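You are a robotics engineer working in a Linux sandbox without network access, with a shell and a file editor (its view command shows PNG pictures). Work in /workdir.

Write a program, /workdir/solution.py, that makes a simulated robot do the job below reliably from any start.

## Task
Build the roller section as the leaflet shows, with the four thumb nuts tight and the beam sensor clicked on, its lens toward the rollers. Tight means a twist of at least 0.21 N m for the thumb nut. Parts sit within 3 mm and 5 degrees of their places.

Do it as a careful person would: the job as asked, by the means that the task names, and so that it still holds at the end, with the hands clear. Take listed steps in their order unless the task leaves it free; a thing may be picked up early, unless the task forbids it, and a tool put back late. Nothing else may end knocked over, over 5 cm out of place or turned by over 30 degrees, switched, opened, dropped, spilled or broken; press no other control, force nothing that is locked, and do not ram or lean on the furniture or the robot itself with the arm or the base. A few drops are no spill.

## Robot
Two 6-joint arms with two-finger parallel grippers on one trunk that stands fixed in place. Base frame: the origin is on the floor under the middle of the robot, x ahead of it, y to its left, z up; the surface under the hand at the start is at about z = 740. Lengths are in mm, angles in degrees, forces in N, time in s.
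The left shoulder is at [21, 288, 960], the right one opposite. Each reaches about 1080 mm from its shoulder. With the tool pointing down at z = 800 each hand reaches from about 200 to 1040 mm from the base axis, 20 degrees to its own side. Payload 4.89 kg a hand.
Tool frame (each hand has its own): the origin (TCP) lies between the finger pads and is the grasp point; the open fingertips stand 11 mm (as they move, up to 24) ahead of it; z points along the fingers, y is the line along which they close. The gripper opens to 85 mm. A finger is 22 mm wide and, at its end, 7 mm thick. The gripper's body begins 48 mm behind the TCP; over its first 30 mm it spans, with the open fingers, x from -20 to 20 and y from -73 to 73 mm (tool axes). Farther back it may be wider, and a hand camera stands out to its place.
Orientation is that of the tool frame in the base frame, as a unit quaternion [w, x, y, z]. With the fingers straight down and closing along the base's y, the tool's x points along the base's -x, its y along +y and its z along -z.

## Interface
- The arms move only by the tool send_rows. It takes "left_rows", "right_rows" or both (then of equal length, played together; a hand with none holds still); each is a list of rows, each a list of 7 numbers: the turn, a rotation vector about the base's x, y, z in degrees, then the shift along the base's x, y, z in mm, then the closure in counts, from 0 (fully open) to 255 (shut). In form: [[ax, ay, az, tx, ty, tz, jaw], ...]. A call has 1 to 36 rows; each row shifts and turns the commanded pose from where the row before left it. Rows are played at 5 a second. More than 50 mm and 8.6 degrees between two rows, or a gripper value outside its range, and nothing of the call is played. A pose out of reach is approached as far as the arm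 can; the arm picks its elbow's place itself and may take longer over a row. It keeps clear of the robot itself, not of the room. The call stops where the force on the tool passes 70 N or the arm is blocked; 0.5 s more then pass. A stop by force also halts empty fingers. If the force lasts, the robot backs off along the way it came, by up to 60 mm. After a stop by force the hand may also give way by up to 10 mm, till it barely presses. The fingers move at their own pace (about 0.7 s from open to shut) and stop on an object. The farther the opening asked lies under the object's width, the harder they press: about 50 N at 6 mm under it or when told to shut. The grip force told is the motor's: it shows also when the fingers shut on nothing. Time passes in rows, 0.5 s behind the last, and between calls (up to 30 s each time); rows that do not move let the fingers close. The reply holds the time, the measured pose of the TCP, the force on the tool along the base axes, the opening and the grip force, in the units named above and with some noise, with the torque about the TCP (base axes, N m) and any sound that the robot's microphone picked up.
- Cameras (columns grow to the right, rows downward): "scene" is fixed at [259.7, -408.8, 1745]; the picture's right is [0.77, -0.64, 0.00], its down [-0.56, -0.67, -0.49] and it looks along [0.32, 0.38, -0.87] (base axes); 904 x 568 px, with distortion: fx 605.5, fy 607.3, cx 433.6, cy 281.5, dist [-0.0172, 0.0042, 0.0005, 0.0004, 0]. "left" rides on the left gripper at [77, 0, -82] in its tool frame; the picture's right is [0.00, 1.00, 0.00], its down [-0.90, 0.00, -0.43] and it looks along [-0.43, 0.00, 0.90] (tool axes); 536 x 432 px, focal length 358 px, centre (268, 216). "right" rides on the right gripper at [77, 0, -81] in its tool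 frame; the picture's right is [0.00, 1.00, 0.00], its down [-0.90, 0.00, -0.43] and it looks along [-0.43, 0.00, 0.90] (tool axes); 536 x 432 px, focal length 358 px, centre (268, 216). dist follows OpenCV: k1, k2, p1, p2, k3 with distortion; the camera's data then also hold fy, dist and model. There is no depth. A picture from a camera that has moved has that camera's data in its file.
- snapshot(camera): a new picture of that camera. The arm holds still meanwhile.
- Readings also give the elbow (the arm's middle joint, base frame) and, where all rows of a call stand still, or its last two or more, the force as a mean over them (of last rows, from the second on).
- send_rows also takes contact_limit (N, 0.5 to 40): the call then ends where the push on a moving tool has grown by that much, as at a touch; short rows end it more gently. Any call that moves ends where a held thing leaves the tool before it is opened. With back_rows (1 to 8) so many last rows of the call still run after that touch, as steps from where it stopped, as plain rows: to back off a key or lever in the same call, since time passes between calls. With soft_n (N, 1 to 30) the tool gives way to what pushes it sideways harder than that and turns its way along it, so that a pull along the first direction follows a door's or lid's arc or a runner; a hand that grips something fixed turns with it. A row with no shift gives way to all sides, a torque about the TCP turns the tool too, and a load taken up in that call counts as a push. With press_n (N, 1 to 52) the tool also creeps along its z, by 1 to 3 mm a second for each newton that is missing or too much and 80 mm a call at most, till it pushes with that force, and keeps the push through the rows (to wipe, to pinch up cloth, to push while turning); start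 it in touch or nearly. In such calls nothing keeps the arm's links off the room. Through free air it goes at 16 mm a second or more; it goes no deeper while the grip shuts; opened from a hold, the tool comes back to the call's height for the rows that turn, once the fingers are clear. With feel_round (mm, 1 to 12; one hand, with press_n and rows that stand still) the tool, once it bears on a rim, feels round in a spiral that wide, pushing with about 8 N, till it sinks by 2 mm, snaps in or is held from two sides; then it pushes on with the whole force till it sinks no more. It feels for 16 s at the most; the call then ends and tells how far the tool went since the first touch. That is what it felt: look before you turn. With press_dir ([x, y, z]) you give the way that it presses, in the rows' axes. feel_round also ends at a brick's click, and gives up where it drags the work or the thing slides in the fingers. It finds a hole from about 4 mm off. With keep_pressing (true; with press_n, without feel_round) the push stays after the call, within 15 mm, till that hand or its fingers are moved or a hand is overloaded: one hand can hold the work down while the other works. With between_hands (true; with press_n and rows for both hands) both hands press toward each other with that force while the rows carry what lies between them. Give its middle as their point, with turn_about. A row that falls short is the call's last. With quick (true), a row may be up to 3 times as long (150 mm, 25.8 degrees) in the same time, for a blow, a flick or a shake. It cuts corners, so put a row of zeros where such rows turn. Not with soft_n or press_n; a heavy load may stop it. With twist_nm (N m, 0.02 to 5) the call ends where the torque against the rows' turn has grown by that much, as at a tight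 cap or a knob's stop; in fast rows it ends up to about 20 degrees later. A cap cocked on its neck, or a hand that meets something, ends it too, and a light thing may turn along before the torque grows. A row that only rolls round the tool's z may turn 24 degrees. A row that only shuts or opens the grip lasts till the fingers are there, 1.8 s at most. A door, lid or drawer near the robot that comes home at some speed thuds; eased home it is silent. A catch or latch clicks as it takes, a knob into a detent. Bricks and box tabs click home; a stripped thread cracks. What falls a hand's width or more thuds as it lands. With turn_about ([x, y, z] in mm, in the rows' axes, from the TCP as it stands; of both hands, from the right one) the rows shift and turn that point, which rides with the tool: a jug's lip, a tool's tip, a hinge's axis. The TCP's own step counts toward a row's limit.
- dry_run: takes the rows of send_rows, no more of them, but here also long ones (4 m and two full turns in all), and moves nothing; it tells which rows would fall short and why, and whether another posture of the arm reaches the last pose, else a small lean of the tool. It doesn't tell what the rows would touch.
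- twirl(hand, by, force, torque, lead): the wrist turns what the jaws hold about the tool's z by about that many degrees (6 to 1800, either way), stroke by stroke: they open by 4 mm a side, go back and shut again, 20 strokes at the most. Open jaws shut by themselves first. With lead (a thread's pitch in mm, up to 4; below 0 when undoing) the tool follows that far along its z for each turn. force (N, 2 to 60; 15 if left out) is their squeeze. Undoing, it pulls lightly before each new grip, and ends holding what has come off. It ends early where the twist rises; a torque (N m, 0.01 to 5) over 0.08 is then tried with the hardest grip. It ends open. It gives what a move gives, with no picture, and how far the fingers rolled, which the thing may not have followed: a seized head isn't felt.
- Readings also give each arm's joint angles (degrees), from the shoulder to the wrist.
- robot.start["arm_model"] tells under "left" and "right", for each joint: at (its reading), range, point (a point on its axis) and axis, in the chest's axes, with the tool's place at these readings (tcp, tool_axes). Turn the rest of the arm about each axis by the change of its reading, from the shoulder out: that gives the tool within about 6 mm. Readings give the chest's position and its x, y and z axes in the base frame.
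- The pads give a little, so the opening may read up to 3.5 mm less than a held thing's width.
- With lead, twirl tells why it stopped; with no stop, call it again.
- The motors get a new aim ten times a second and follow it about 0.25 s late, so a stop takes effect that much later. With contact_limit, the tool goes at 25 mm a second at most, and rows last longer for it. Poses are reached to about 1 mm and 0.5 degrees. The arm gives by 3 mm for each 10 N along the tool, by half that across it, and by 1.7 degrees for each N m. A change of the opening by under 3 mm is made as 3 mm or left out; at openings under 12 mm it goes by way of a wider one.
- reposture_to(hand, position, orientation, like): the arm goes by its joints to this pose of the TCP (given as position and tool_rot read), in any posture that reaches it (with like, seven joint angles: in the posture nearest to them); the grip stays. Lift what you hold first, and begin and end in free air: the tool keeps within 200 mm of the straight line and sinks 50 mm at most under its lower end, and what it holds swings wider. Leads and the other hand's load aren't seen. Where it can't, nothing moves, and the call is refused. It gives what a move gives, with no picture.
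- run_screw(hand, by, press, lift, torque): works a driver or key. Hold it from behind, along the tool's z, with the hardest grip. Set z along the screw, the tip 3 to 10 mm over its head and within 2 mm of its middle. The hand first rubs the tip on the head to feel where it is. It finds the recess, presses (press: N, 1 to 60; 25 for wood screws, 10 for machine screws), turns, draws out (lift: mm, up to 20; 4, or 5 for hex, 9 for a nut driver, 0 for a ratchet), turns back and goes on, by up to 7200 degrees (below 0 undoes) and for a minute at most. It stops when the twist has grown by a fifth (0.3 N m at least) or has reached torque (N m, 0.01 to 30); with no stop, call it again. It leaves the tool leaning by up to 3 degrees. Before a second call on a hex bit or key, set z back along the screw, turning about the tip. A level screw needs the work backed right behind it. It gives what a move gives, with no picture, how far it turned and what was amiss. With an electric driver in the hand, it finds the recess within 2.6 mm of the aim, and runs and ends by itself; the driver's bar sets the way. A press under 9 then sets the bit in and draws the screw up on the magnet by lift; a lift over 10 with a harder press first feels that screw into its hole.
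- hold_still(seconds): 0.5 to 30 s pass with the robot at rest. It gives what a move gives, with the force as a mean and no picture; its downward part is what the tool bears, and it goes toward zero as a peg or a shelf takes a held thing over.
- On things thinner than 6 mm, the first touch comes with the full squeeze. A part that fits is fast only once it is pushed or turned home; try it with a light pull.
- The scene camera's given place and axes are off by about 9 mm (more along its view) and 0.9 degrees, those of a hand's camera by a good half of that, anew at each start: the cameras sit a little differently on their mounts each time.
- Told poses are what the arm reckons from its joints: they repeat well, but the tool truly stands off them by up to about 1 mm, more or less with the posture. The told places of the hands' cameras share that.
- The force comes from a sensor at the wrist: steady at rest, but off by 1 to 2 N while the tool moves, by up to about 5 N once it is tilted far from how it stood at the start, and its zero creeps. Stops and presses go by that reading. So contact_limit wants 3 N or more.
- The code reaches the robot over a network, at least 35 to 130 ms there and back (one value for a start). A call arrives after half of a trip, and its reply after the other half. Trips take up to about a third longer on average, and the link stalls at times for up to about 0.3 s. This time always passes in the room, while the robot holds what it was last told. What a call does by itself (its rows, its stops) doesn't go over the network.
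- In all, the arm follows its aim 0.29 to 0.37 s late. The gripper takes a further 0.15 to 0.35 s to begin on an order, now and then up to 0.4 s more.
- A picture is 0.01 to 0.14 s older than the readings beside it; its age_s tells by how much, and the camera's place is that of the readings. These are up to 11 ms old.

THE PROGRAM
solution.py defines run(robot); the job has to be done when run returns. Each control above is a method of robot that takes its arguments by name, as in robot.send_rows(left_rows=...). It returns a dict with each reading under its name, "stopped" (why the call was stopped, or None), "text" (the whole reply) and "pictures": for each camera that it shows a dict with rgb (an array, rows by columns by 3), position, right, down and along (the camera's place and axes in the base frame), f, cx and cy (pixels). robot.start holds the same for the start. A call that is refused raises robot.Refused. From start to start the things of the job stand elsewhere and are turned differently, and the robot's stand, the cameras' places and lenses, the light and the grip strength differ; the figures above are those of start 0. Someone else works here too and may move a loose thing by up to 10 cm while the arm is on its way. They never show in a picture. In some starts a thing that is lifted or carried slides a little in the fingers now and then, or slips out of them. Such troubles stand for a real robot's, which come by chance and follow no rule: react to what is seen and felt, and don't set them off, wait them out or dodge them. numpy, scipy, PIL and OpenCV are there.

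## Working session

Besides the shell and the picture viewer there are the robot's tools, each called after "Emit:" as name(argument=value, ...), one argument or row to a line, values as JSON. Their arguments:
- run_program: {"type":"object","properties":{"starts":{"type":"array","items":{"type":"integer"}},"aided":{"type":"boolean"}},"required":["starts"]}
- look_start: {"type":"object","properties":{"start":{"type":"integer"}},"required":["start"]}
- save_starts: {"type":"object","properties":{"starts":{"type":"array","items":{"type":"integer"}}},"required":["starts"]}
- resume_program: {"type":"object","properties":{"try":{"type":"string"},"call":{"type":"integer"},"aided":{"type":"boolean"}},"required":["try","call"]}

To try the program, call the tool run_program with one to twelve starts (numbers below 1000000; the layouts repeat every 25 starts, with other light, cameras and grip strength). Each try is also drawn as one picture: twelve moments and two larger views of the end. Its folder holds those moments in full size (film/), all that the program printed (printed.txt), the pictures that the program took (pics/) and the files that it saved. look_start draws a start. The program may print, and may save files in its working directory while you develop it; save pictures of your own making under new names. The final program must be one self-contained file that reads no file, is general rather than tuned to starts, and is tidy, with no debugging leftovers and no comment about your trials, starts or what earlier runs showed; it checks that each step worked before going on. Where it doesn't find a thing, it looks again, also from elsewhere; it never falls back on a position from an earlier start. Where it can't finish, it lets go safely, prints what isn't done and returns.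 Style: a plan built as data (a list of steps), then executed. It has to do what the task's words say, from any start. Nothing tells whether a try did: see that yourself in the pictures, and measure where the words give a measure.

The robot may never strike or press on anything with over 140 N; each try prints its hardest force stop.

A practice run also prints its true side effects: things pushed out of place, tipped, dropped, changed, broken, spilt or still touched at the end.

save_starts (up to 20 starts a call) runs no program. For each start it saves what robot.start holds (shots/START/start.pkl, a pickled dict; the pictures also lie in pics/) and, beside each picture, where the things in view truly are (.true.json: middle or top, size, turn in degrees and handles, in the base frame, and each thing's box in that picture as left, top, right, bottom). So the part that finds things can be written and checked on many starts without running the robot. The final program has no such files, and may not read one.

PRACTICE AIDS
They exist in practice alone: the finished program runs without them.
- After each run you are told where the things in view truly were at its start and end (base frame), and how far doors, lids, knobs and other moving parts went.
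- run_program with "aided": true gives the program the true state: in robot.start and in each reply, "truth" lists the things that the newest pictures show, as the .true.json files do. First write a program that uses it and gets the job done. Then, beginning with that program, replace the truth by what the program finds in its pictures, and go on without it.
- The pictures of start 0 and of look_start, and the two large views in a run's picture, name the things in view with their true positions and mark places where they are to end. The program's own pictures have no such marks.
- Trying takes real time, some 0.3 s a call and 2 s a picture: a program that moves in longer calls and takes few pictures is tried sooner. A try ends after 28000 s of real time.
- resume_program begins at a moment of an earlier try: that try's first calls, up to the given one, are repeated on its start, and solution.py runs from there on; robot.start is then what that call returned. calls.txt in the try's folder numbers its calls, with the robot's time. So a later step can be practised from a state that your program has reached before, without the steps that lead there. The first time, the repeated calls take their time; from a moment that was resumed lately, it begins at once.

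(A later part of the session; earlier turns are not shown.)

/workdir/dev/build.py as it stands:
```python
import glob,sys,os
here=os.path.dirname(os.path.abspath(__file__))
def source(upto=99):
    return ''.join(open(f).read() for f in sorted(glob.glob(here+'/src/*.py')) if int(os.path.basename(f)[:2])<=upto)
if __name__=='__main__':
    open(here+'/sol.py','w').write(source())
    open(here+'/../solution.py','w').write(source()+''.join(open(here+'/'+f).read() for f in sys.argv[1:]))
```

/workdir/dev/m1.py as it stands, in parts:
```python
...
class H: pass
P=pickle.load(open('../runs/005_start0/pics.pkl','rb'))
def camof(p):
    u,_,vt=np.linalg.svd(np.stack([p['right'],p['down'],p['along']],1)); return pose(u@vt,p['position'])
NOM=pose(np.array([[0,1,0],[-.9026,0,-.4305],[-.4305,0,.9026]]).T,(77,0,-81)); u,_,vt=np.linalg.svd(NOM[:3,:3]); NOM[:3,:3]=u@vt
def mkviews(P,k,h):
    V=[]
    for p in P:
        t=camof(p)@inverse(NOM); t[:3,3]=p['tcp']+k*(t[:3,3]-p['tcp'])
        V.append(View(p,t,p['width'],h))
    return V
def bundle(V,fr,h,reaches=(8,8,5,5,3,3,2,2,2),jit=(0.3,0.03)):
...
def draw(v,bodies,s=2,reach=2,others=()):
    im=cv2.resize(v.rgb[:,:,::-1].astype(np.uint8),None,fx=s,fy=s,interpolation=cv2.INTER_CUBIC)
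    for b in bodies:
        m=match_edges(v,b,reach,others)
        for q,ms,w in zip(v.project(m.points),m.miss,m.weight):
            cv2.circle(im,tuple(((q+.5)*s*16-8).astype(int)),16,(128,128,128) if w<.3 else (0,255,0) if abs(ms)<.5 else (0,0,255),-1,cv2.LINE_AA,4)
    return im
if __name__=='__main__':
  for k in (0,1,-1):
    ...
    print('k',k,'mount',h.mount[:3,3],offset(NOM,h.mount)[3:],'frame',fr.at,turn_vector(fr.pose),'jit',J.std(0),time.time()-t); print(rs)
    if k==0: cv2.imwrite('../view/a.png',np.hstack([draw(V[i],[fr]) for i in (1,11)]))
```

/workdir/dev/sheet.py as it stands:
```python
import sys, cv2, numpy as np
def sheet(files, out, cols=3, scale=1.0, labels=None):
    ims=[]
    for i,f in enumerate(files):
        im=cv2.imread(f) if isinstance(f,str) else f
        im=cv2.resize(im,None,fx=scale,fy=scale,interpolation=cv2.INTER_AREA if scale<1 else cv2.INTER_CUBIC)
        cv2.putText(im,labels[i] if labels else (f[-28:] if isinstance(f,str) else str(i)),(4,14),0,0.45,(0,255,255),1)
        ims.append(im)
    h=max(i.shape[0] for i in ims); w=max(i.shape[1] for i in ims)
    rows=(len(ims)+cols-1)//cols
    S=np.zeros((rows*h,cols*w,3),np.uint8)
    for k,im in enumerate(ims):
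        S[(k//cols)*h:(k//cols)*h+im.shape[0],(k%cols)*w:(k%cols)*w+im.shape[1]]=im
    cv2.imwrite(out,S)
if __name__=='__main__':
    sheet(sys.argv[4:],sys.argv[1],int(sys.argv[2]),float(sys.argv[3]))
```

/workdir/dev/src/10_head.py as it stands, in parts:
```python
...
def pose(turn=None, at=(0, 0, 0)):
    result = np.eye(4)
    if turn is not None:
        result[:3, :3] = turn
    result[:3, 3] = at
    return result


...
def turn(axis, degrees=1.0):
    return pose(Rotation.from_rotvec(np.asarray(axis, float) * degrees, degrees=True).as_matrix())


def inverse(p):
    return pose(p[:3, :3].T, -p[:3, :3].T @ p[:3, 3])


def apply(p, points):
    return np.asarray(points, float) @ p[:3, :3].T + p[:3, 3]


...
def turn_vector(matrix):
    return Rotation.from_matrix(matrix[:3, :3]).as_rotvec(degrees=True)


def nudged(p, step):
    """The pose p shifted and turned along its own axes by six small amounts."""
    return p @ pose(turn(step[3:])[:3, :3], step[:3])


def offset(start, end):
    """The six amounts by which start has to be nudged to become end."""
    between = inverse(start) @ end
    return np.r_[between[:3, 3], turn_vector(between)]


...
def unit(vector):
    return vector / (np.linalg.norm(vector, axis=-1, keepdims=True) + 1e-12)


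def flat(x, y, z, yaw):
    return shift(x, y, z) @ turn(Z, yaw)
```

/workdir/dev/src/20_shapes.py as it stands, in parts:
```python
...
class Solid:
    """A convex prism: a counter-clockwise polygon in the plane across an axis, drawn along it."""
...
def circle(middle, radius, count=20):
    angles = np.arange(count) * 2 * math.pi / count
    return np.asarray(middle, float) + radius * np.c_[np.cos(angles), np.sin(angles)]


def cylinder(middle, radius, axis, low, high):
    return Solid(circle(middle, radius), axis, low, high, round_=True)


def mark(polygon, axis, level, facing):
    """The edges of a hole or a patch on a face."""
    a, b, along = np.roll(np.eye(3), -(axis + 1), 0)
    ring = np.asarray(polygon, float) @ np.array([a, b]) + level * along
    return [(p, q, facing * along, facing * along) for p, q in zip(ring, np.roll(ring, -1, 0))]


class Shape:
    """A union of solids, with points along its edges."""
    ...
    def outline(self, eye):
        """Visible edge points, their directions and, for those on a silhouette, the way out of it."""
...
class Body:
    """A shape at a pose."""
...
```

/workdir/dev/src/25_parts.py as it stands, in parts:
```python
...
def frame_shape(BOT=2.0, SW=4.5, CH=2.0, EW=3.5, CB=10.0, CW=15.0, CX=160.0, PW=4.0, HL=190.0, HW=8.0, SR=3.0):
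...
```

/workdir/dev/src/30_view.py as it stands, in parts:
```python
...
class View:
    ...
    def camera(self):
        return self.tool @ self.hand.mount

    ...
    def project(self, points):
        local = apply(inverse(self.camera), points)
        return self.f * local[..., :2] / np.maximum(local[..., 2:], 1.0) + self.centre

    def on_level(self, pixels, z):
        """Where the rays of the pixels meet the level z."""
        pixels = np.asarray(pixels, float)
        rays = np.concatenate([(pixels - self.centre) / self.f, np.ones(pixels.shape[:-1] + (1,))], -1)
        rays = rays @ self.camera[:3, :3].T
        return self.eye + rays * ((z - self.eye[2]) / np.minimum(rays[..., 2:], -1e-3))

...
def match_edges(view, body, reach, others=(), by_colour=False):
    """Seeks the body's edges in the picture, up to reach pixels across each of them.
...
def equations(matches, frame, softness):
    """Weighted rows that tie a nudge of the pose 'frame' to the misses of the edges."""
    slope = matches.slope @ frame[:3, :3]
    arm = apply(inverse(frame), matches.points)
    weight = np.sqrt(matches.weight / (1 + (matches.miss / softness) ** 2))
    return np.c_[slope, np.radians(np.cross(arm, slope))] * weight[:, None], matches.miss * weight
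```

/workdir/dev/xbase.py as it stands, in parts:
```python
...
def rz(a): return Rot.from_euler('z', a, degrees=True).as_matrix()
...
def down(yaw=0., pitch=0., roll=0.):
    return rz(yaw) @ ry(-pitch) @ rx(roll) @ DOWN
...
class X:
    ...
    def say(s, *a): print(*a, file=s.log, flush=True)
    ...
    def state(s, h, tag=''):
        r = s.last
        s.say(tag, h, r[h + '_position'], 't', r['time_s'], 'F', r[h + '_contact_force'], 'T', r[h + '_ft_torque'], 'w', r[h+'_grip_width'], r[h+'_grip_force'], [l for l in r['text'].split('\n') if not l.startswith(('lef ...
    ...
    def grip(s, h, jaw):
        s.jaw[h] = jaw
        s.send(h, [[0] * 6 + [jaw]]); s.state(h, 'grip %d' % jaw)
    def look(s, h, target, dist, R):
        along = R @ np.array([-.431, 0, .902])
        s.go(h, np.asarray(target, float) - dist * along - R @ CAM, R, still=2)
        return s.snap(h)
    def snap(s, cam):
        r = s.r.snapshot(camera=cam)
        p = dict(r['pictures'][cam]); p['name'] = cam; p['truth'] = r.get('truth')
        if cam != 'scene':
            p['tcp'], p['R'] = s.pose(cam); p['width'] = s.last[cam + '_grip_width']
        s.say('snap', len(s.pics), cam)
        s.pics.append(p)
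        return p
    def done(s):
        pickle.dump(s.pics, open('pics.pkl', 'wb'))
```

View /workdir/view/a.png

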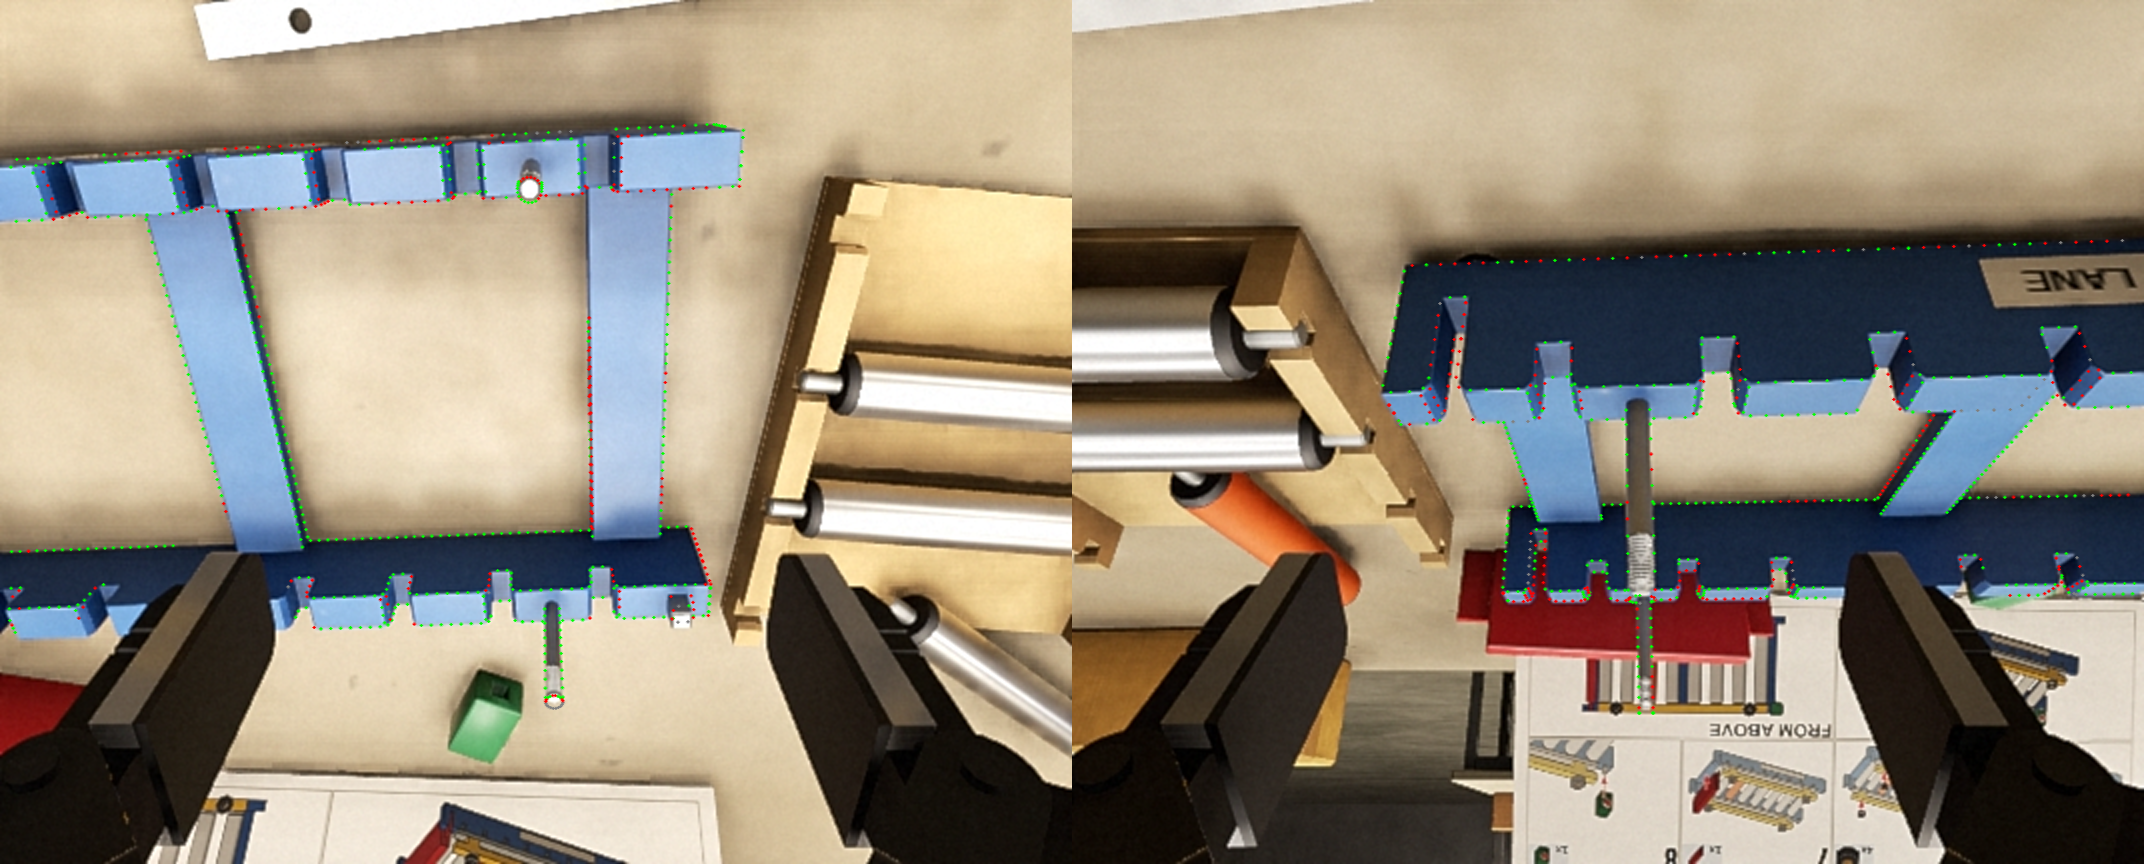

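```bash
cd /workdir/dev; cat > m2.py <<'E'
from m1 import *
import inspect
def geofit(V,fr,h,maker,par,lens=True,cal=True,iters=6,reach=2,others=(),jit=(0.3,0.03),pp=None,show=True):
    names=list(par); told=[v.tool.copy() for v in V]; K=len(names); k1=0; p0=fr.pose.copy()
    for it in range(iters):
        fr.shape=maker(**par); alt=[maker(**{**par,n:par[n]+0.03}) for n in names]
        n=12+K+2+6*len(V); A=np.zeros((n,n)); b=np.zeros(n); rs=[]
        for i,v in enumerate(V):
            m=match_edges(v,fr,reach,others); soft=0.4
            if len(m.miss)<5: A[np.arange(14+K+6*i,20+K+6*i),np.arange(14+K+6*i,20+K+6*i)]+=1; continue
            J1,r=equations(m,fr.pose,soft); J2,_=equations(m,v.camera,soft); J3,_=equations(m,v.tool,soft)
            w=np.sqrt(m.weight/(1+(m.miss/soft)**2)); eye=apply(inverse(fr.pose),v.eye); Q=apply(inverse(fr.pose),m.points)
            G=[]
            for s in alt:
                pts=s.outline(eye)[0]; d,j=cKDTree(pts).query(Q); D=(pts[j]-Q)*(d<0.1)[:,None]/0.03
                G.append(((m.slope@fr.pose[:3,:3])*D).sum(1)*w)
            loc=apply(inverse(v.camera),m.points); sl=m.slope@v.camera[:3,:3]; nrm=unit(sl[:,:2]); xy=loc[:,:2]/loc[:,2:]
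            Gf=(nrm*xy).sum(1)*w; Gk=Gf*v.f*(xy**2).sum(1)
            J=np.column_stack([J1,-J2*cal]+G+[Gf*lens,Gk*lens,-J3]); idx=np.r_[0:14+K,14+K+6*i:20+K+6*i]
            A[np.ix_(idx,idx)]+=J.T@J; b[idx]+=J.T@r
            wj=1/np.repeat(jit,3)**2; A[idx[-6:],idx[-6:]]+=wj; b[idx[-6:]]-=wj*offset(told[i],v.tool)
            rs.append(np.median(np.abs(m.miss[m.weight>.5])))
        A+=np.eye(n)*1e-2
        if pp is not None: A[range(6),range(6)]+=1/np.array(pp)**2; b[:6]-=offset(p0,fr.pose)/np.array(pp)**2
        d=np.linalg.solve(A,b)
        fr.pose=nudged(fr.pose,d[:6]); h.mount=nudged(h.mount,d[6:12])
        for j,nm in enumerate(names): par[nm]+=float(np.clip(d[12+j],-.7,.7))
        for i,v in enumerate(V): v.tool=nudged(v.tool,d[14+K+6*i:20+K+6*i]); v.f+=d[12+K]
    J=np.array([np.r_[v.tool[:3,3]-t[:3,3],offset(t,v.tool)[3:]] for v,t in zip(V,told)])
    if show:
      print({k:round(v,2) for k,v in par.items()},'f',V[0].f,'dk1',d[13+K]); print('mount',h.mount[:3,3],offset(NOM,h.mount)[3:],'pose',fr.at,turn_vector(fr.pose),'jit',J.std(0)); print(np.array(rs))
    return J
import m1
def maker(**k):
    g=frame_shape.__globals__; sig=inspect.signature(frame_shape).parameters
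    for a,v in k.items():
        if a not in sig: g[a]=v
    g['SLOTS']=[-147+42*i for i in range(8)]
    return frame_shape(**{a:v for a,v in k.items() if a in sig})
if __name__=='__main__':
  for k in (1,0):
    h=H(); h.mount=NOM.copy()
    V=mkviews(P[:15],k,h); fr=Body('frame',flat(794.5,9,740,-87)); bundle(V,fr,h)
    V=mkviews(P[:15],k,h)
    par=dict(BOT=2.0, SW=4.5, CH=2.0, EW=3.5, CB=10.0, CW=15.0, CX=160.0, PW=4.0, HL=190.0, HW=8.0, SR=3.0,SIDE_Y=84.,SLOT_FLOOR=30.,STUD_X=126.,STUD_TOP=95.,STOP_X=175.,STOP_FLOOR=14.,PEG_X=-178.,PEG_TOP=52.)
    J=geofit(V,fr,h,maker,par)
    print(np.c_[J[:,:3],[(camof(p)@inverse(NOM))[:3,3]-p['tcp'] for p in P[:15]]])
E
python3 m2.py
```

```text
{'BOT': 2.1, 'SW': 4.39, 'CH': 2.06, 'EW': 3.53, 'CB': 9.66, 'CW': 14.73, 'CX': 160.33, 'PW': 3.9, 'HL': 189.57, 'HW': 7.86, 'SR': 2.86, 'SIDE_Y': 84.39, 'SLOT_FLOOR': 30.18, 'STUD_X': 126.01, 'STUD_TOP': 94.78, 'STOP_X': 173.9, 'STOP_FLOOR': 14.25, 'PEG_X': -177.01, 'PEG_TOP': 55.18} f 357.6675853848778 dk1 -9.153787043346779e-05
mount [ 77.93   3.04 -85.34] [-0.26 -0.2  -0.04] pose [793.25   8.1  740.72] [  0.01   0.02 -87.25] jit [0.11 0.15 0.11 0.01 0.01 0.01]
[0.28 0.26 0.23 0.24 0.21 0.21 0.19 0.21 0.17 0.23 0.23 0.27 0.27 0.21 0.25]
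[[-0.02 -0.22  0.03 -1.07 -1.32 -0.17]
 [ 0.09 -0.18 -0.09 -0.88 -1.32 -0.18]
 [ 0.06  0.19  0.05 -0.73 -1.56 -0.24]
 [ 0.07 -0.05  0.14 -1.24 -1.42 -0.41]
 [-0.12 -0.12  0.13 -0.59 -1.63 -0.66]
 [ 0.08 -0.11  0.01 -0.91 -1.64 -0.16]
 [-0.11  0.24 -0.01 -0.62 -1.42  0.13]
 [-0.05  0.06  0.11 -0.8  -1.34 -0.42]
 [-0.19 -0.14  0.01 -0.92 -1.29 -0.3 ]
 [ 0.16 -0.09  0.13 -1.21 -1.47 -0.5 ]
 [-0.08 -0.09 -0.04 -1.31 -1.26 -0.32]
 [ 0.17  0.12 -0.11 -0.97 -1.49 -0.52]
 [ 0.12  0.1  -0.31 -0.99 -1.5  -0.19]
 [-0.02  0.13 -0.01 -1.26 -1.63 -0.28]
 [-0.16  0.17 -0.03 -0.93 -1.62 -0.28]]
{'BOT': 2.08, 'SW': 4.4, 'CH': 2.04, 'EW': 3.54, 'CB': 9.65, 'CW': 14.73, 'CX': 160.32, 'PW': 3.88, 'HL': 189.58, 'HW': 7.85, 'SR': 2.86, 'SIDE_Y': 84.39, 'SLOT_FLOOR': 30.17, 'STUD_X': 126.01, 'STUD_TOP': 94.8, 'STOP_X': 173.93, 'STOP_FLOOR': 14.22, 'PEG_X': -177.04, 'PEG_TOP': 55.1} f 357.6118646147953 dk1 -0.0001497312913416066
mount [ 77.81   3.1  -85.93] [-0.25 -0.19 -0.04] pose [794.2    9.65 741.6 ] [  0.02   0.03 -87.24] jit [0.16 0.11 0.15 0.01 0.01 0.01]
[0.28 0.25 0.23 0.24 0.23 0.2  0.19 0.21 0.17 0.22 0.25 0.28 0.27 0.2  0.26]
[[-0.15 -0.13  0.09 -1.07 -1.32 -0.17]
 [ 0.09 -0.06 -0.01 -0.88 -1.32 -0.18]
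 [ 0.01  0.1   0.13 -0.73 -1.56 -0.24]
 [-0.03 -0.01  0.04 -1.24 -1.42 -0.41]
 [ 0.12 -0.23 -0.17 -0.59 -1.63 -0.66]
 [ 0.03 -0.13  0.11 -0.91 -1.64 -0.16]
 [ 0.1   0.22  0.36 -0.62 -1.42  0.13]
 [ 0.07  0.1   0.07 -0.8  -1.34 -0.42]
 [-0.1   0.02  0.01 -0.92 -1.29 -0.3 ]
 [ 0.14 -0.1   0.   -1.21 -1.47 -0.5 ]
 [-0.26  0.09 -0.11 -1.31 -1.26 -0.32]
 [ 0.34  0.09 -0.25 -0.97 -1.49 -0.52]
 [ 0.04  0.07 -0.27 -0.99 -1.5  -0.19]
 [-0.29 -0.04 -0.03 -1.26 -1.63 -0.28]
 [-0.1   0.02  0.02 -0.93 -1.62 -0.28]]
```

```bash
cd /workdir/dev; cat > m3.py <<'E'
from m2 import *
h=H(); h.mount=nudged(NOM,[0,0,0,-.25,-.19,-.04]); h.mount[:3,3]=[77.81,3.1,-85.93]
V=mkviews(P,0,h)
def rect(v,O,U,W,ur,vr,s=4,grid=10):
    u=np.arange(ur[0],ur[1],1/s); w=np.arange(vr[1],vr[0],-1/s)
    Q=np.asarray(O,float)+u[None,:,None]*np.asarray(U,float)+w[:,None,None]*np.asarray(W,float)
    q=v.project(Q).astype(np.float32)
    im=np.ascontiguousarray((cv2.remap(v.rgb,q[...,0],q[...,1],cv2.INTER_CUBIC).clip(0,255)/255)[:,:,::-1]**.7*255).astype(np.uint8)
    for a in range(int(np.ceil(ur[0]/grid))*grid,ur[1],grid):
        x=int((a-ur[0])*s); im[::4,x]=(0,0,255); cv2.putText(im,str(a),(x+1,10),0,0.35,(255,0,0),1)
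    for a in range(int(np.ceil(vr[0]/grid))*grid,vr[1],grid):
        y=min(int((vr[1]-a)*s),im.shape[0]-1); im[y,::4]=(0,0,255); cv2.putText(im,str(a),(1,y-1),0,0.35,(255,0,0),1)
    return im
if __name__=='__main__':
    from sheet import sheet
    z0=741.6
    ax=lambda a:turn(Z,a)[:3,:3].T
    R=ax(92); a=rect(V[19],[557.5,217.5,z0+12.5],R[0],R[1],(0,100),(-25,25),6)
    R=ax(-90); b=rect(V[15],[502,299.5,z0],R[0],Z,(-170,-70),(-10,40),6)
    c=rect(V[18],[570,439.5,z0+16],X,Y,(-25,25),(-25,25),8)
    R=ax(-11); d=rect(V[14],np.array([967,-123,z0])-9*R[0],R[1],Z,(-100,100),(-10,70),3)
    R=ax(-20); e=rect(V[13],[955,65,z0+20],-R[1],R[0],(-30,30),(-40,30),7)
    R=ax(-95); f=rect(V[21],[789,322,z0+24],R[0],R[1],(-110,110),(-90,120),2.7)
    sheet([a,b,c,d,e,f],'../view/a.png',3)
    print(V[13].on_level([[330,200]],z0+20))
E
python3 m3.py
```

```text
[[957.97 109.89 761.6 ]]
```

View /workdir/view/a.png

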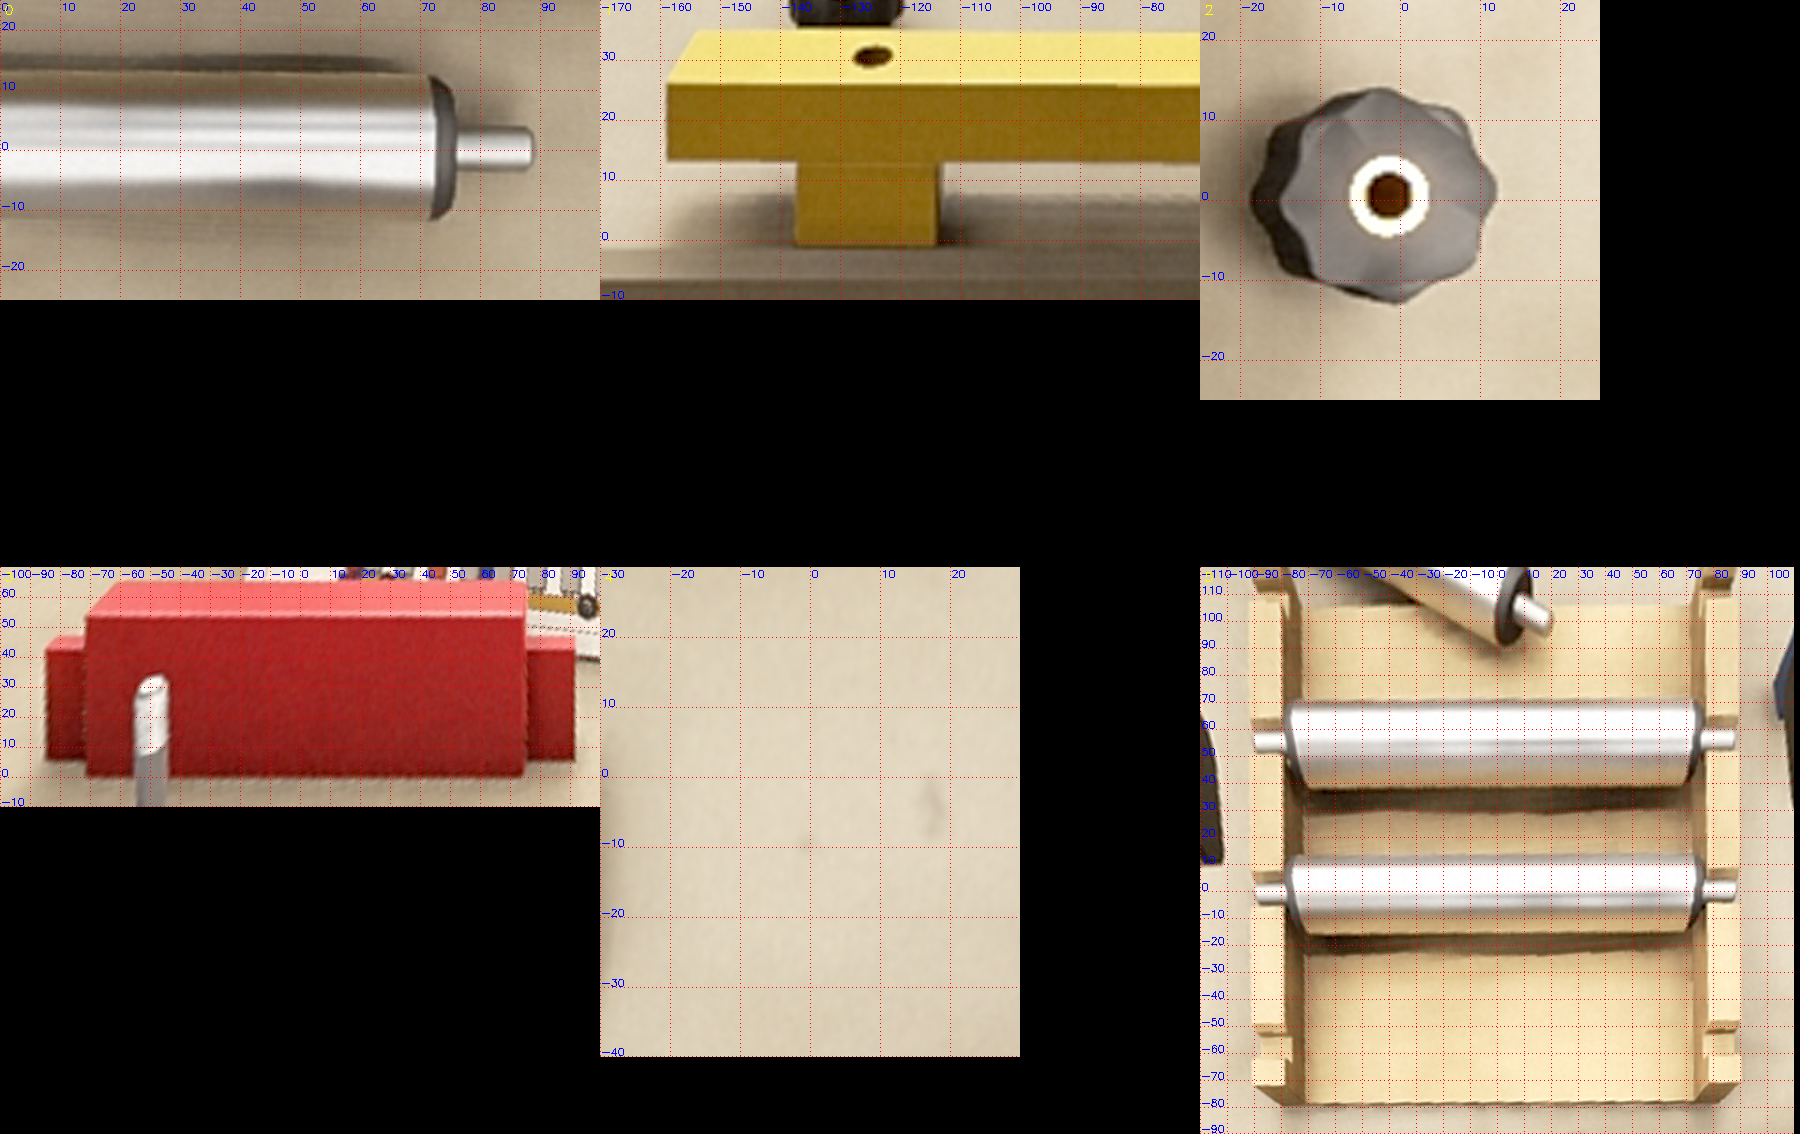

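```bash
cd /workdir/dev; cat > m4.py <<'E'
from m3 import *
from sheet import sheet
def roller(RB=12.5,LB=72.,RC=10.5,LC=75.,RA=3.5,LA=89.):
    return Shape([cylinder((0,0),RB,0,-LB,LB),cylinder((0,0),RC,0,-LC,LC),cylinder((0,0),RA,0,-LA,LA)])
def keeper(L=160.,W=8.,Hh=4.,HX=126.,HR=3.6):
    return Shape([box((-L,L),(-W,W),(-Hh,Hh))],[e for x in (-HX,HX) for e in mark(circle((x,0),HR),2,Hh,1)])
def rail(L=160.,W=8.,B=0.,HX=126.,HR=3.6,FL=12.,FB=14.):
    return Shape([box((-L,L),(-W,W),(B,14))]+[box((x-FL,x+FL),(-W,W),(-FB,B)) for x in (-HX,HX)],[e for x in (-HX,HX) for e in mark(circle((x,0),HR),2,14,1)])
def stop(L=75.,W=9.,Hh=28.,TL=91.,TW=3.,T0=-24.,T1=14.):
    return Shape([box((-L,L),(-W,W),(-Hh,Hh)),box((-TL,TL),(-TW,TW),(T0,T1))])
def sensor(A=11.,B=11.,C=17.,S=4.2):
    return Shape([box((-A,A),(-B,B),(-C,C))],mark([(-S,-S),(S,-S),(S,S),(-S,S)],2,-C,-1),spacing=1.5)
def tray(L=89.,I=77.,W=98.,Hh=27.,B=4.5):
    return Shape([box((-L,L),(-W,W),(0,B)),box((-L,-I),(-W,W),(B,Hh)),box((I,L),(-W,W),(B,Hh))])
def nut(R1=14.,R2=12.3,T=7.,RI=5.,RH=3.,Z2=8.):
    a=np.arange(16)*np.pi/8; r=np.where(np.arange(16)%2,R2,R1); pts=np.c_[r*np.cos(a),r*np.sin(a)]
    return Shape([Solid(pts[[i-1,i,(i+1)%16,(i+7)%16,(i+8)%16,(i+9)%16]],2,-8,T) for i in (0,2,4,6)],mark(circle((0,0),RI),2,Z2,1)+mark(circle((0,0),RH),2,Z2,1),spacing=1.5)
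z0=741.6
ims=[]
def go(name,mk,p,I,pp,crop,others=()):
    b=Body(name,p,mk()); par={k:v.default for k,v in inspect.signature(mk).parameters.items()}
    VV=mkviews([P[i] for i in I],0,h)
    for reach in (6,4): geofit(VV,b,h,lambda:mk(),{},lens=False,cal=False,iters=3,reach=reach,pp=pp,jit=(.01,.001),show=False,others=others)
    print('==',name); geofit(VV,b,h,mk,par,lens=False,cal=False,pp=pp,jit=(.15,.01),others=others)
    for k in crop:
        v=VV[I.index(k)]; q=v.project(apply(b.pose,b.shape.corners)); lo=np.maximum(q.min(0)-10,0); hi=np.minimum(q.max(0)+10,v.size); s=max(1,min(6,int(620/(hi-lo).max())))
        ims.append(draw(v,[b],s)[int(lo[1]*s):int(hi[1]*s),int(lo[0]*s):int(hi[0]*s)][:400].copy())
fr=Body('frame',flat(794.2,9.65,z0,-87.24))
tp=[50,50,.5,.01,.01,20]
go('roller',roller,flat(557.5,217.5,z0+12.5,92),[15,16,17,19,20],tp,[19])
go('keeper',keeper,flat(648,180.5,z0+4,-84),[0,1,8,9,15,16,17,19,20],tp,[20])
go('rail',rail,flat(510,299.5,z0+14,-90),[15,16,17,18,19],tp,[17])
go('stop',stop,flat(967,-123,z0+28,79),[0,4,5,6,11,12,13,14],tp,[14],[fr])
go('tray',tray,flat(818,320,z0,-95),[8,9,21,22,7],tp,[21])
go('nut',nut,flat(569,439.5,z0+8,4),[15,16,17,18,23],tp,[18,15])
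c=V[13].on_level([535-200,431-215],z0+11); print(c)
go('sensor',sensor,flat(c[0],c[1],z0+11,-24)@turn(Y,90),[0,1,2,3,4,5,10,13],[50,50,50,20,.01,.01],[13,1],[fr])
sheet(ims,'../view/a.png',3)
E
python3 m4.py 2>&1 | grep -v '^\[' | sed 's/mount.*pose/pose/'
```

```text
== roller
{'RB': 12.47, 'LB': 71.28, 'RC': 10.41, 'LC': 75.12, 'RA': 3.9, 'LA': 88.3} f 357.5 dk1 0.0
pose [556.98 217.42 751.88] [ 0.   -0.   91.58] jit [0.13 0.07 0.04 0.   0.   0.  ]
== keeper
{'L': 159.76, 'W': 8.05, 'Hh': 3.84, 'HX': 126.0, 'HR': 3.63} f 357.5 dk1 0.0
pose [647.83 180.31 743.63] [ -0.    -0.   -83.68] jit [0.09 0.02 0.07 0.   0.   0.  ]
== rail
{'L': 159.73, 'W': 8.04, 'B': 0.79, 'HX': 125.97, 'HR': 3.6, 'FL': 11.73, 'FB': 13.57} f 357.5 dk1 0.0
pose [510.05 299.33 753.34] [ -0.    -0.   -90.38] jit [0.13 0.05 0.04 0.   0.   0.  ]
== stop
{'L': 73.9, 'W': 8.72, 'Hh': 27.0, 'TL': 90.75, 'TW': 2.78, 'T0': -27.24, 'T1': 15.89} f 357.5 dk1 0.0
pose [ 967.09 -121.76  768.06] [-0.   -0.   79.01] jit [0.08 0.03 0.06 0.   0.   0.  ]
== tray
{'L': 90.0, 'I': 77.77, 'W': 98.26, 'Hh': 26.86, 'B': 3.98} f 357.5 dk1 0.0
pose [818.36 320.34 740.93] [  0.01   0.   -94.59] jit [0.02 0.05 0.06 0.   0.   0.  ]
== nut
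{'R1': 14.02, 'R2': 12.43, 'T': 5.97, 'RI': 5.09, 'RH': 2.96, 'Z2': 5.74} f 357.5 dk1 0.0
pose [569.76 439.9  749.23] [-0.   -0.    4.11] jit [0.04 0.07 0.02 0.   0.   0.  ]
== sensor
{'A': 11.38, 'B': 11.75, 'C': 16.83, 'S': 4.52} f 357.5 dk1 0.0
pose [981.26 104.4  750.03] [ 18.48  88.61 -18.48] jit [0.03 0.03 0.02 0.   0.   0.  ]
```

View /workdir/view/a.png

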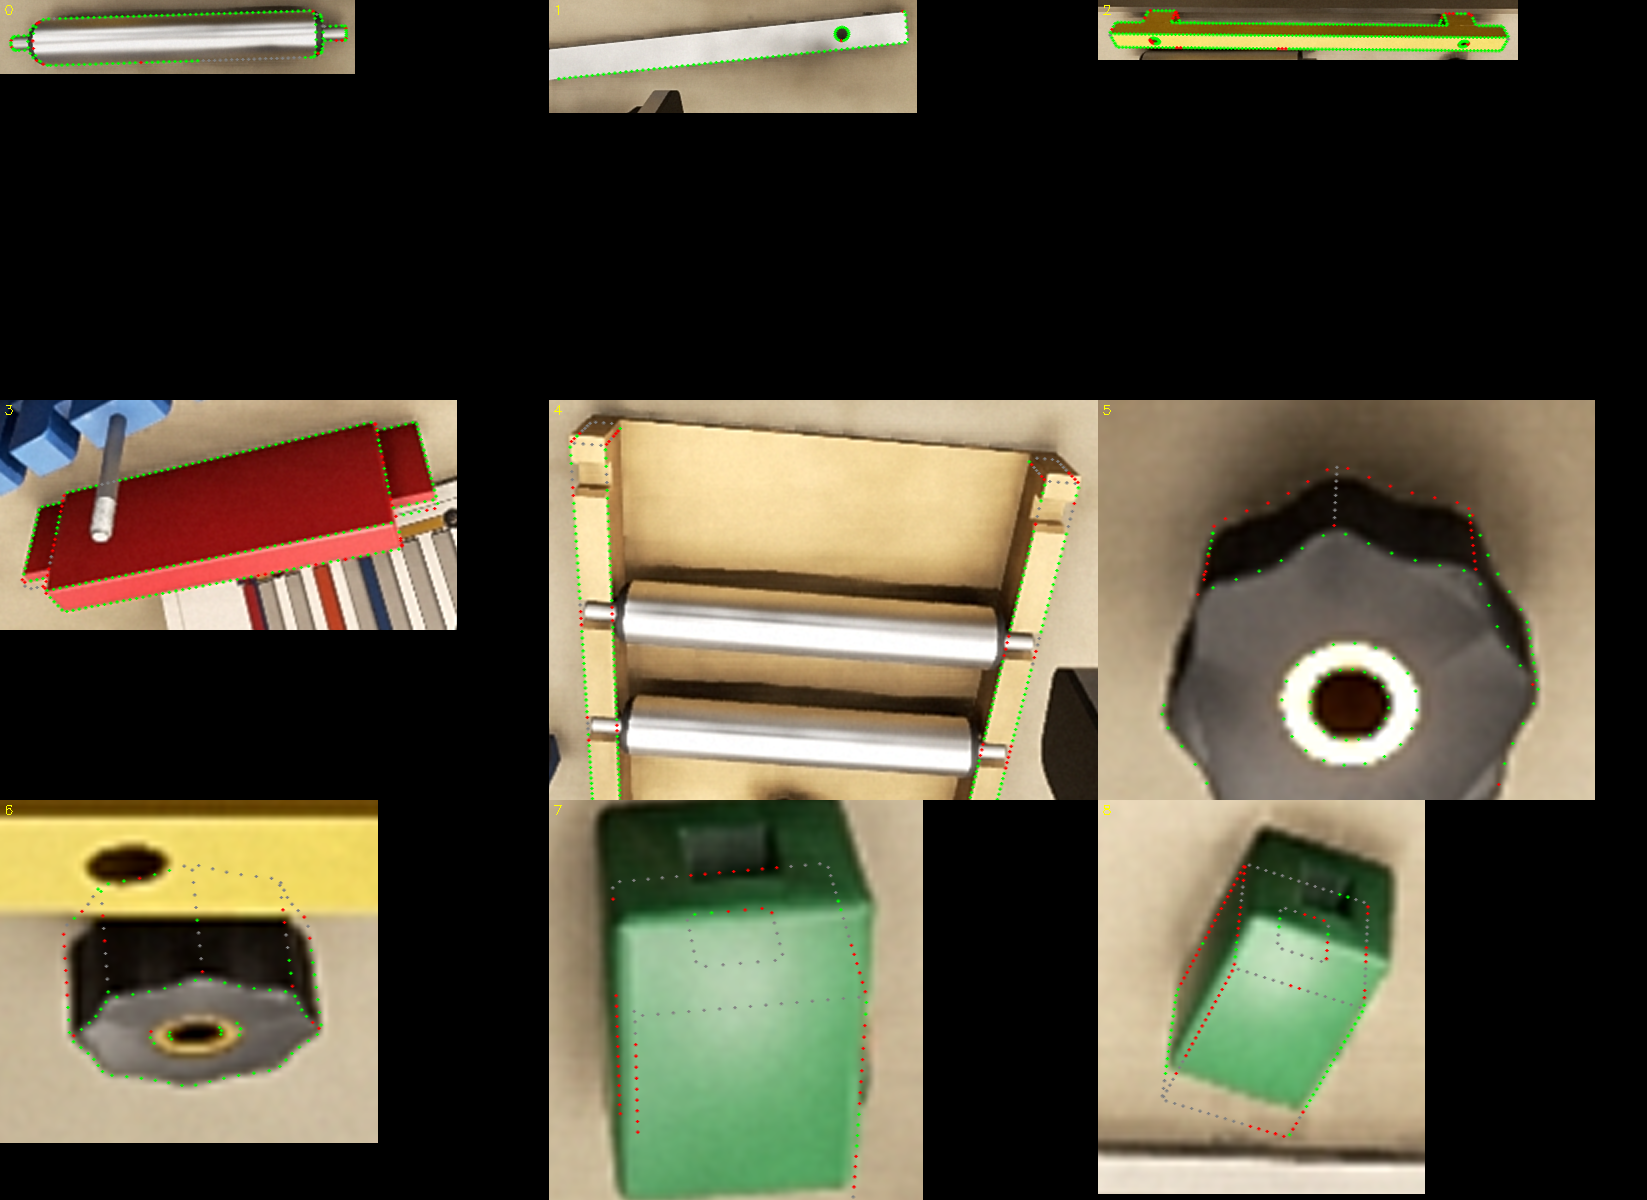

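```bash
cd /workdir/dev; sed -i '/^go(/d; /^c=V/d; /^sheet(ims/d' m4.py; cat > m5.py <<'E'
from m4 import *
z0=739.6
go('sensor',sensor,flat(974,107.5,z0+11,-24)@turn(Y,90),[0,1,2,3,4,5,10,13],[50,50,50,20,.01,.01],[13,1,5,4],[fr])
im=cv2.imread('../runs/004_start16/pics/015_left.png')[::-1,::-1][90:170,250:340]; ims.append(cv2.resize(im,None,fx=5,fy=5,interpolation=cv2.INTER_CUBIC))
im=cv2.imread('../runs/004_start5/pics/012_left.png')[::-1,::-1][320:400,50:140]; ims.append(cv2.resize(im,None,fx=5,fy=5,interpolation=cv2.INTER_CUBIC))
sheet(ims,'../view/a.png',3)
E
python3 m5.py 2>&1 | grep -v '^\[' | sed 's/mount.*pose/pose/'
```

```text
== sensor
{'A': 10.6, 'B': 12.38, 'C': 17.59, 'S': 4.11} f 357.5 dk1 0.0
pose [974.49 106.9  750.51] [ 19.17  88.51 -19.17] jit [0.02 0.04 0.03 0.   0.   0.  ]
```

View /workdir/view/a.png

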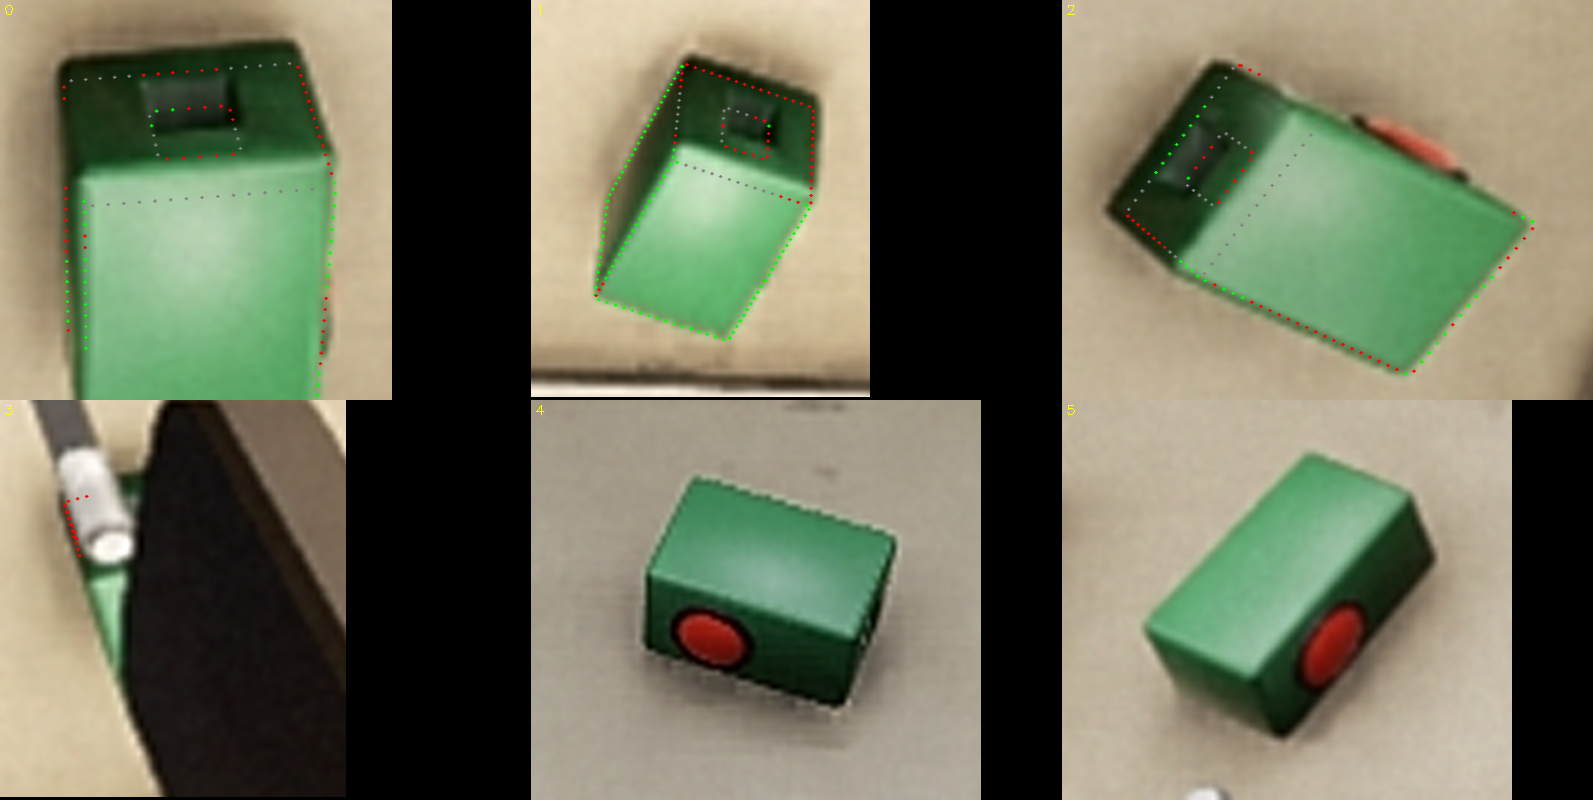

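```bash
cd /workdir/dev; cat > m5.py <<'E'
from m4 import *
z0=739.6
def sensor(A=11.,B=13.,C=20.,S=4.2,LZ=6.,LR=8.):
    return Shape([box((-A,A),(-B,B),(-C,C)),cylinder((LZ,0),LR,1,-B-1,-B)],mark([(-S,-S),(S,-S),(S,S),(-S,S)],2,-C,-1),spacing=1.5)
go('sensor',sensor,flat(972,107.8,z0+11,-24)@turn(Y,90),[0,1,2,3,4,5,10,13],[50,50,50,20,.01,.01],[13,1,5],[fr])
sheet(ims,'../view/a.png',3)
E
python3 m5.py 2>&1 | grep -v '^\[' | sed 's/mount.*pose/pose/'
```

```text
== sensor
{'A': 10.17, 'B': 12.4, 'C': 19.34, 'S': 4.5, 'LZ': 6.66, 'LR': 8.3} f 357.5 dk1 0.0
pose [972.1  107.41 751.53] [ 18.93  88.55 -18.93] jit [0.06 0.04 0.05 0.   0.   0.  ]
```

View /workdir/view/a.png

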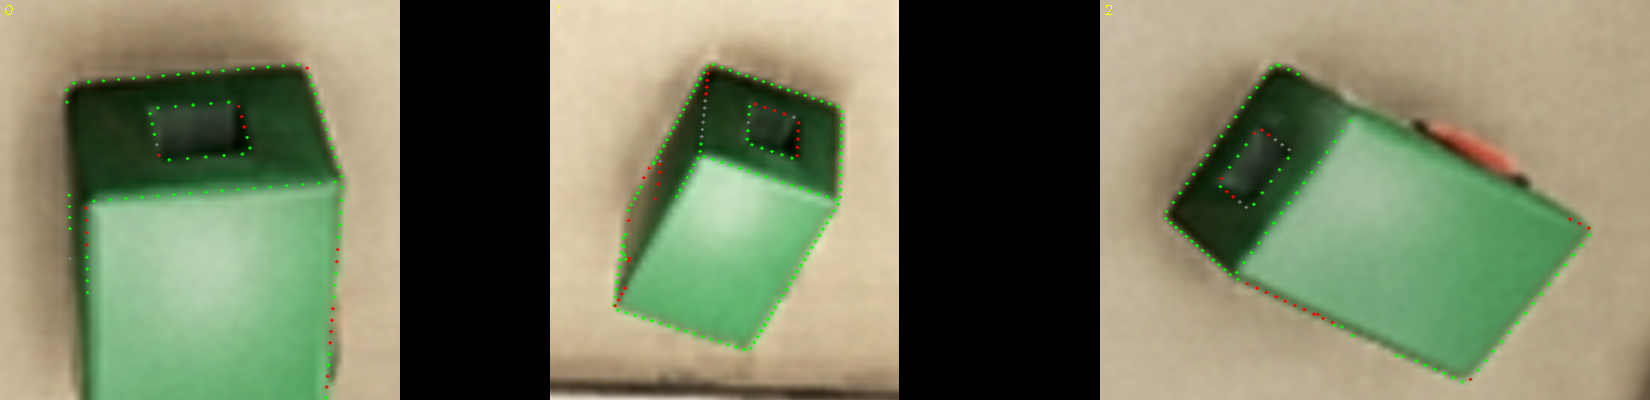

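```bash
cd /workdir; cat > dev/x4.py <<'E'

def J(w): return int(round(np.clip(255*(1-w/85.3),0,255)))
def run(robot):
    x = X(robot)
    L = 'left'
    x.go('right', [500, -480, 1100], down())
    F=np.array([794.2,9.65,739.6]); RF=rz(-87.24)
    def bar(c, yaw, ztcp, off, seat):
        c=np.array(c); R=down(yaw); g=c+off*R[:,0]; g[2]=ztcp
        x.go(L, g+[0,0,120], R, jaw=J(28))
        x.go(L, g+[0,0,15], R); x.go(L, g, R, step=4, contact_limit=8); x.snap(L)
        x.grip(L, 255); x.snap(L)
        x.go(L, g+[0,0,130], R, step=25, still=3); x.snap(L)
        R=down(-87.24); t=F+RF@[-off,-84.5,0]; h=ztcp-739.6
        t[2]=739.6+97+h+25; x.go(L,t,R,still=3); x.snap(L); x.snap('scene')
        t[2]=739.6+97+h+3; x.go(L,t,R,still=3); x.snap(L)
        t[2]=739.6+seat+h-2; x.go(L,t,R,step=4,contact_limit=6); x.snap(L)
        x.grip(L, J(26)); x.snap(L)
        x.go(L,x.pose(L)[0]+[0,0,100],still=1); x.snap(L)
    bar([647.83,180.31,0],-83.68,764.7,48,46)
    bar([510.05,299.33,0],-90.38,778,50,54)
    R=down(4+22.5); g=np.array([569.76,439.9,739.6+23.4+4])
    x.go(L,g+[0,0,120],R,jaw=J(40)); x.go(L,g,R,step=20,still=1); x.snap(L)
    x.grip(L,255); x.snap(L)
    x.go(L,g+[0,0,130],R,still=2); x.snap(L)
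    R=down(0); t=F+RF@[-126,-84.5,0]; t[2]=739.6+97+27.4+20
    x.go(L,t,R,still=2); x.snap(L)
    t[2]-=17; x.go(L,t,R,still=2); x.snap(L)
    t[2]-=20; x.go(L,t,R,step=1.5,contact_limit=4); x.snap(L)
    for i in range(5):
        x.last=robot.twirl(hand=L,by=720,force=15,torque=0.3,lead=1.0); x.state(L,'twirl'); x.snap(L)
        if i==0: x.say(x.last['text']); x.say(list(x.last))
    x.go(L,x.pose(L)[0]+[0,0,100],still=1); x.snap(L)
    x.look(L,F+RF@[-126,-84.5,80],170,down(0,35))
    x.done()
E
cat dev/xbase.py dev/x4.py > solution.py
```

```text
(no output)
```

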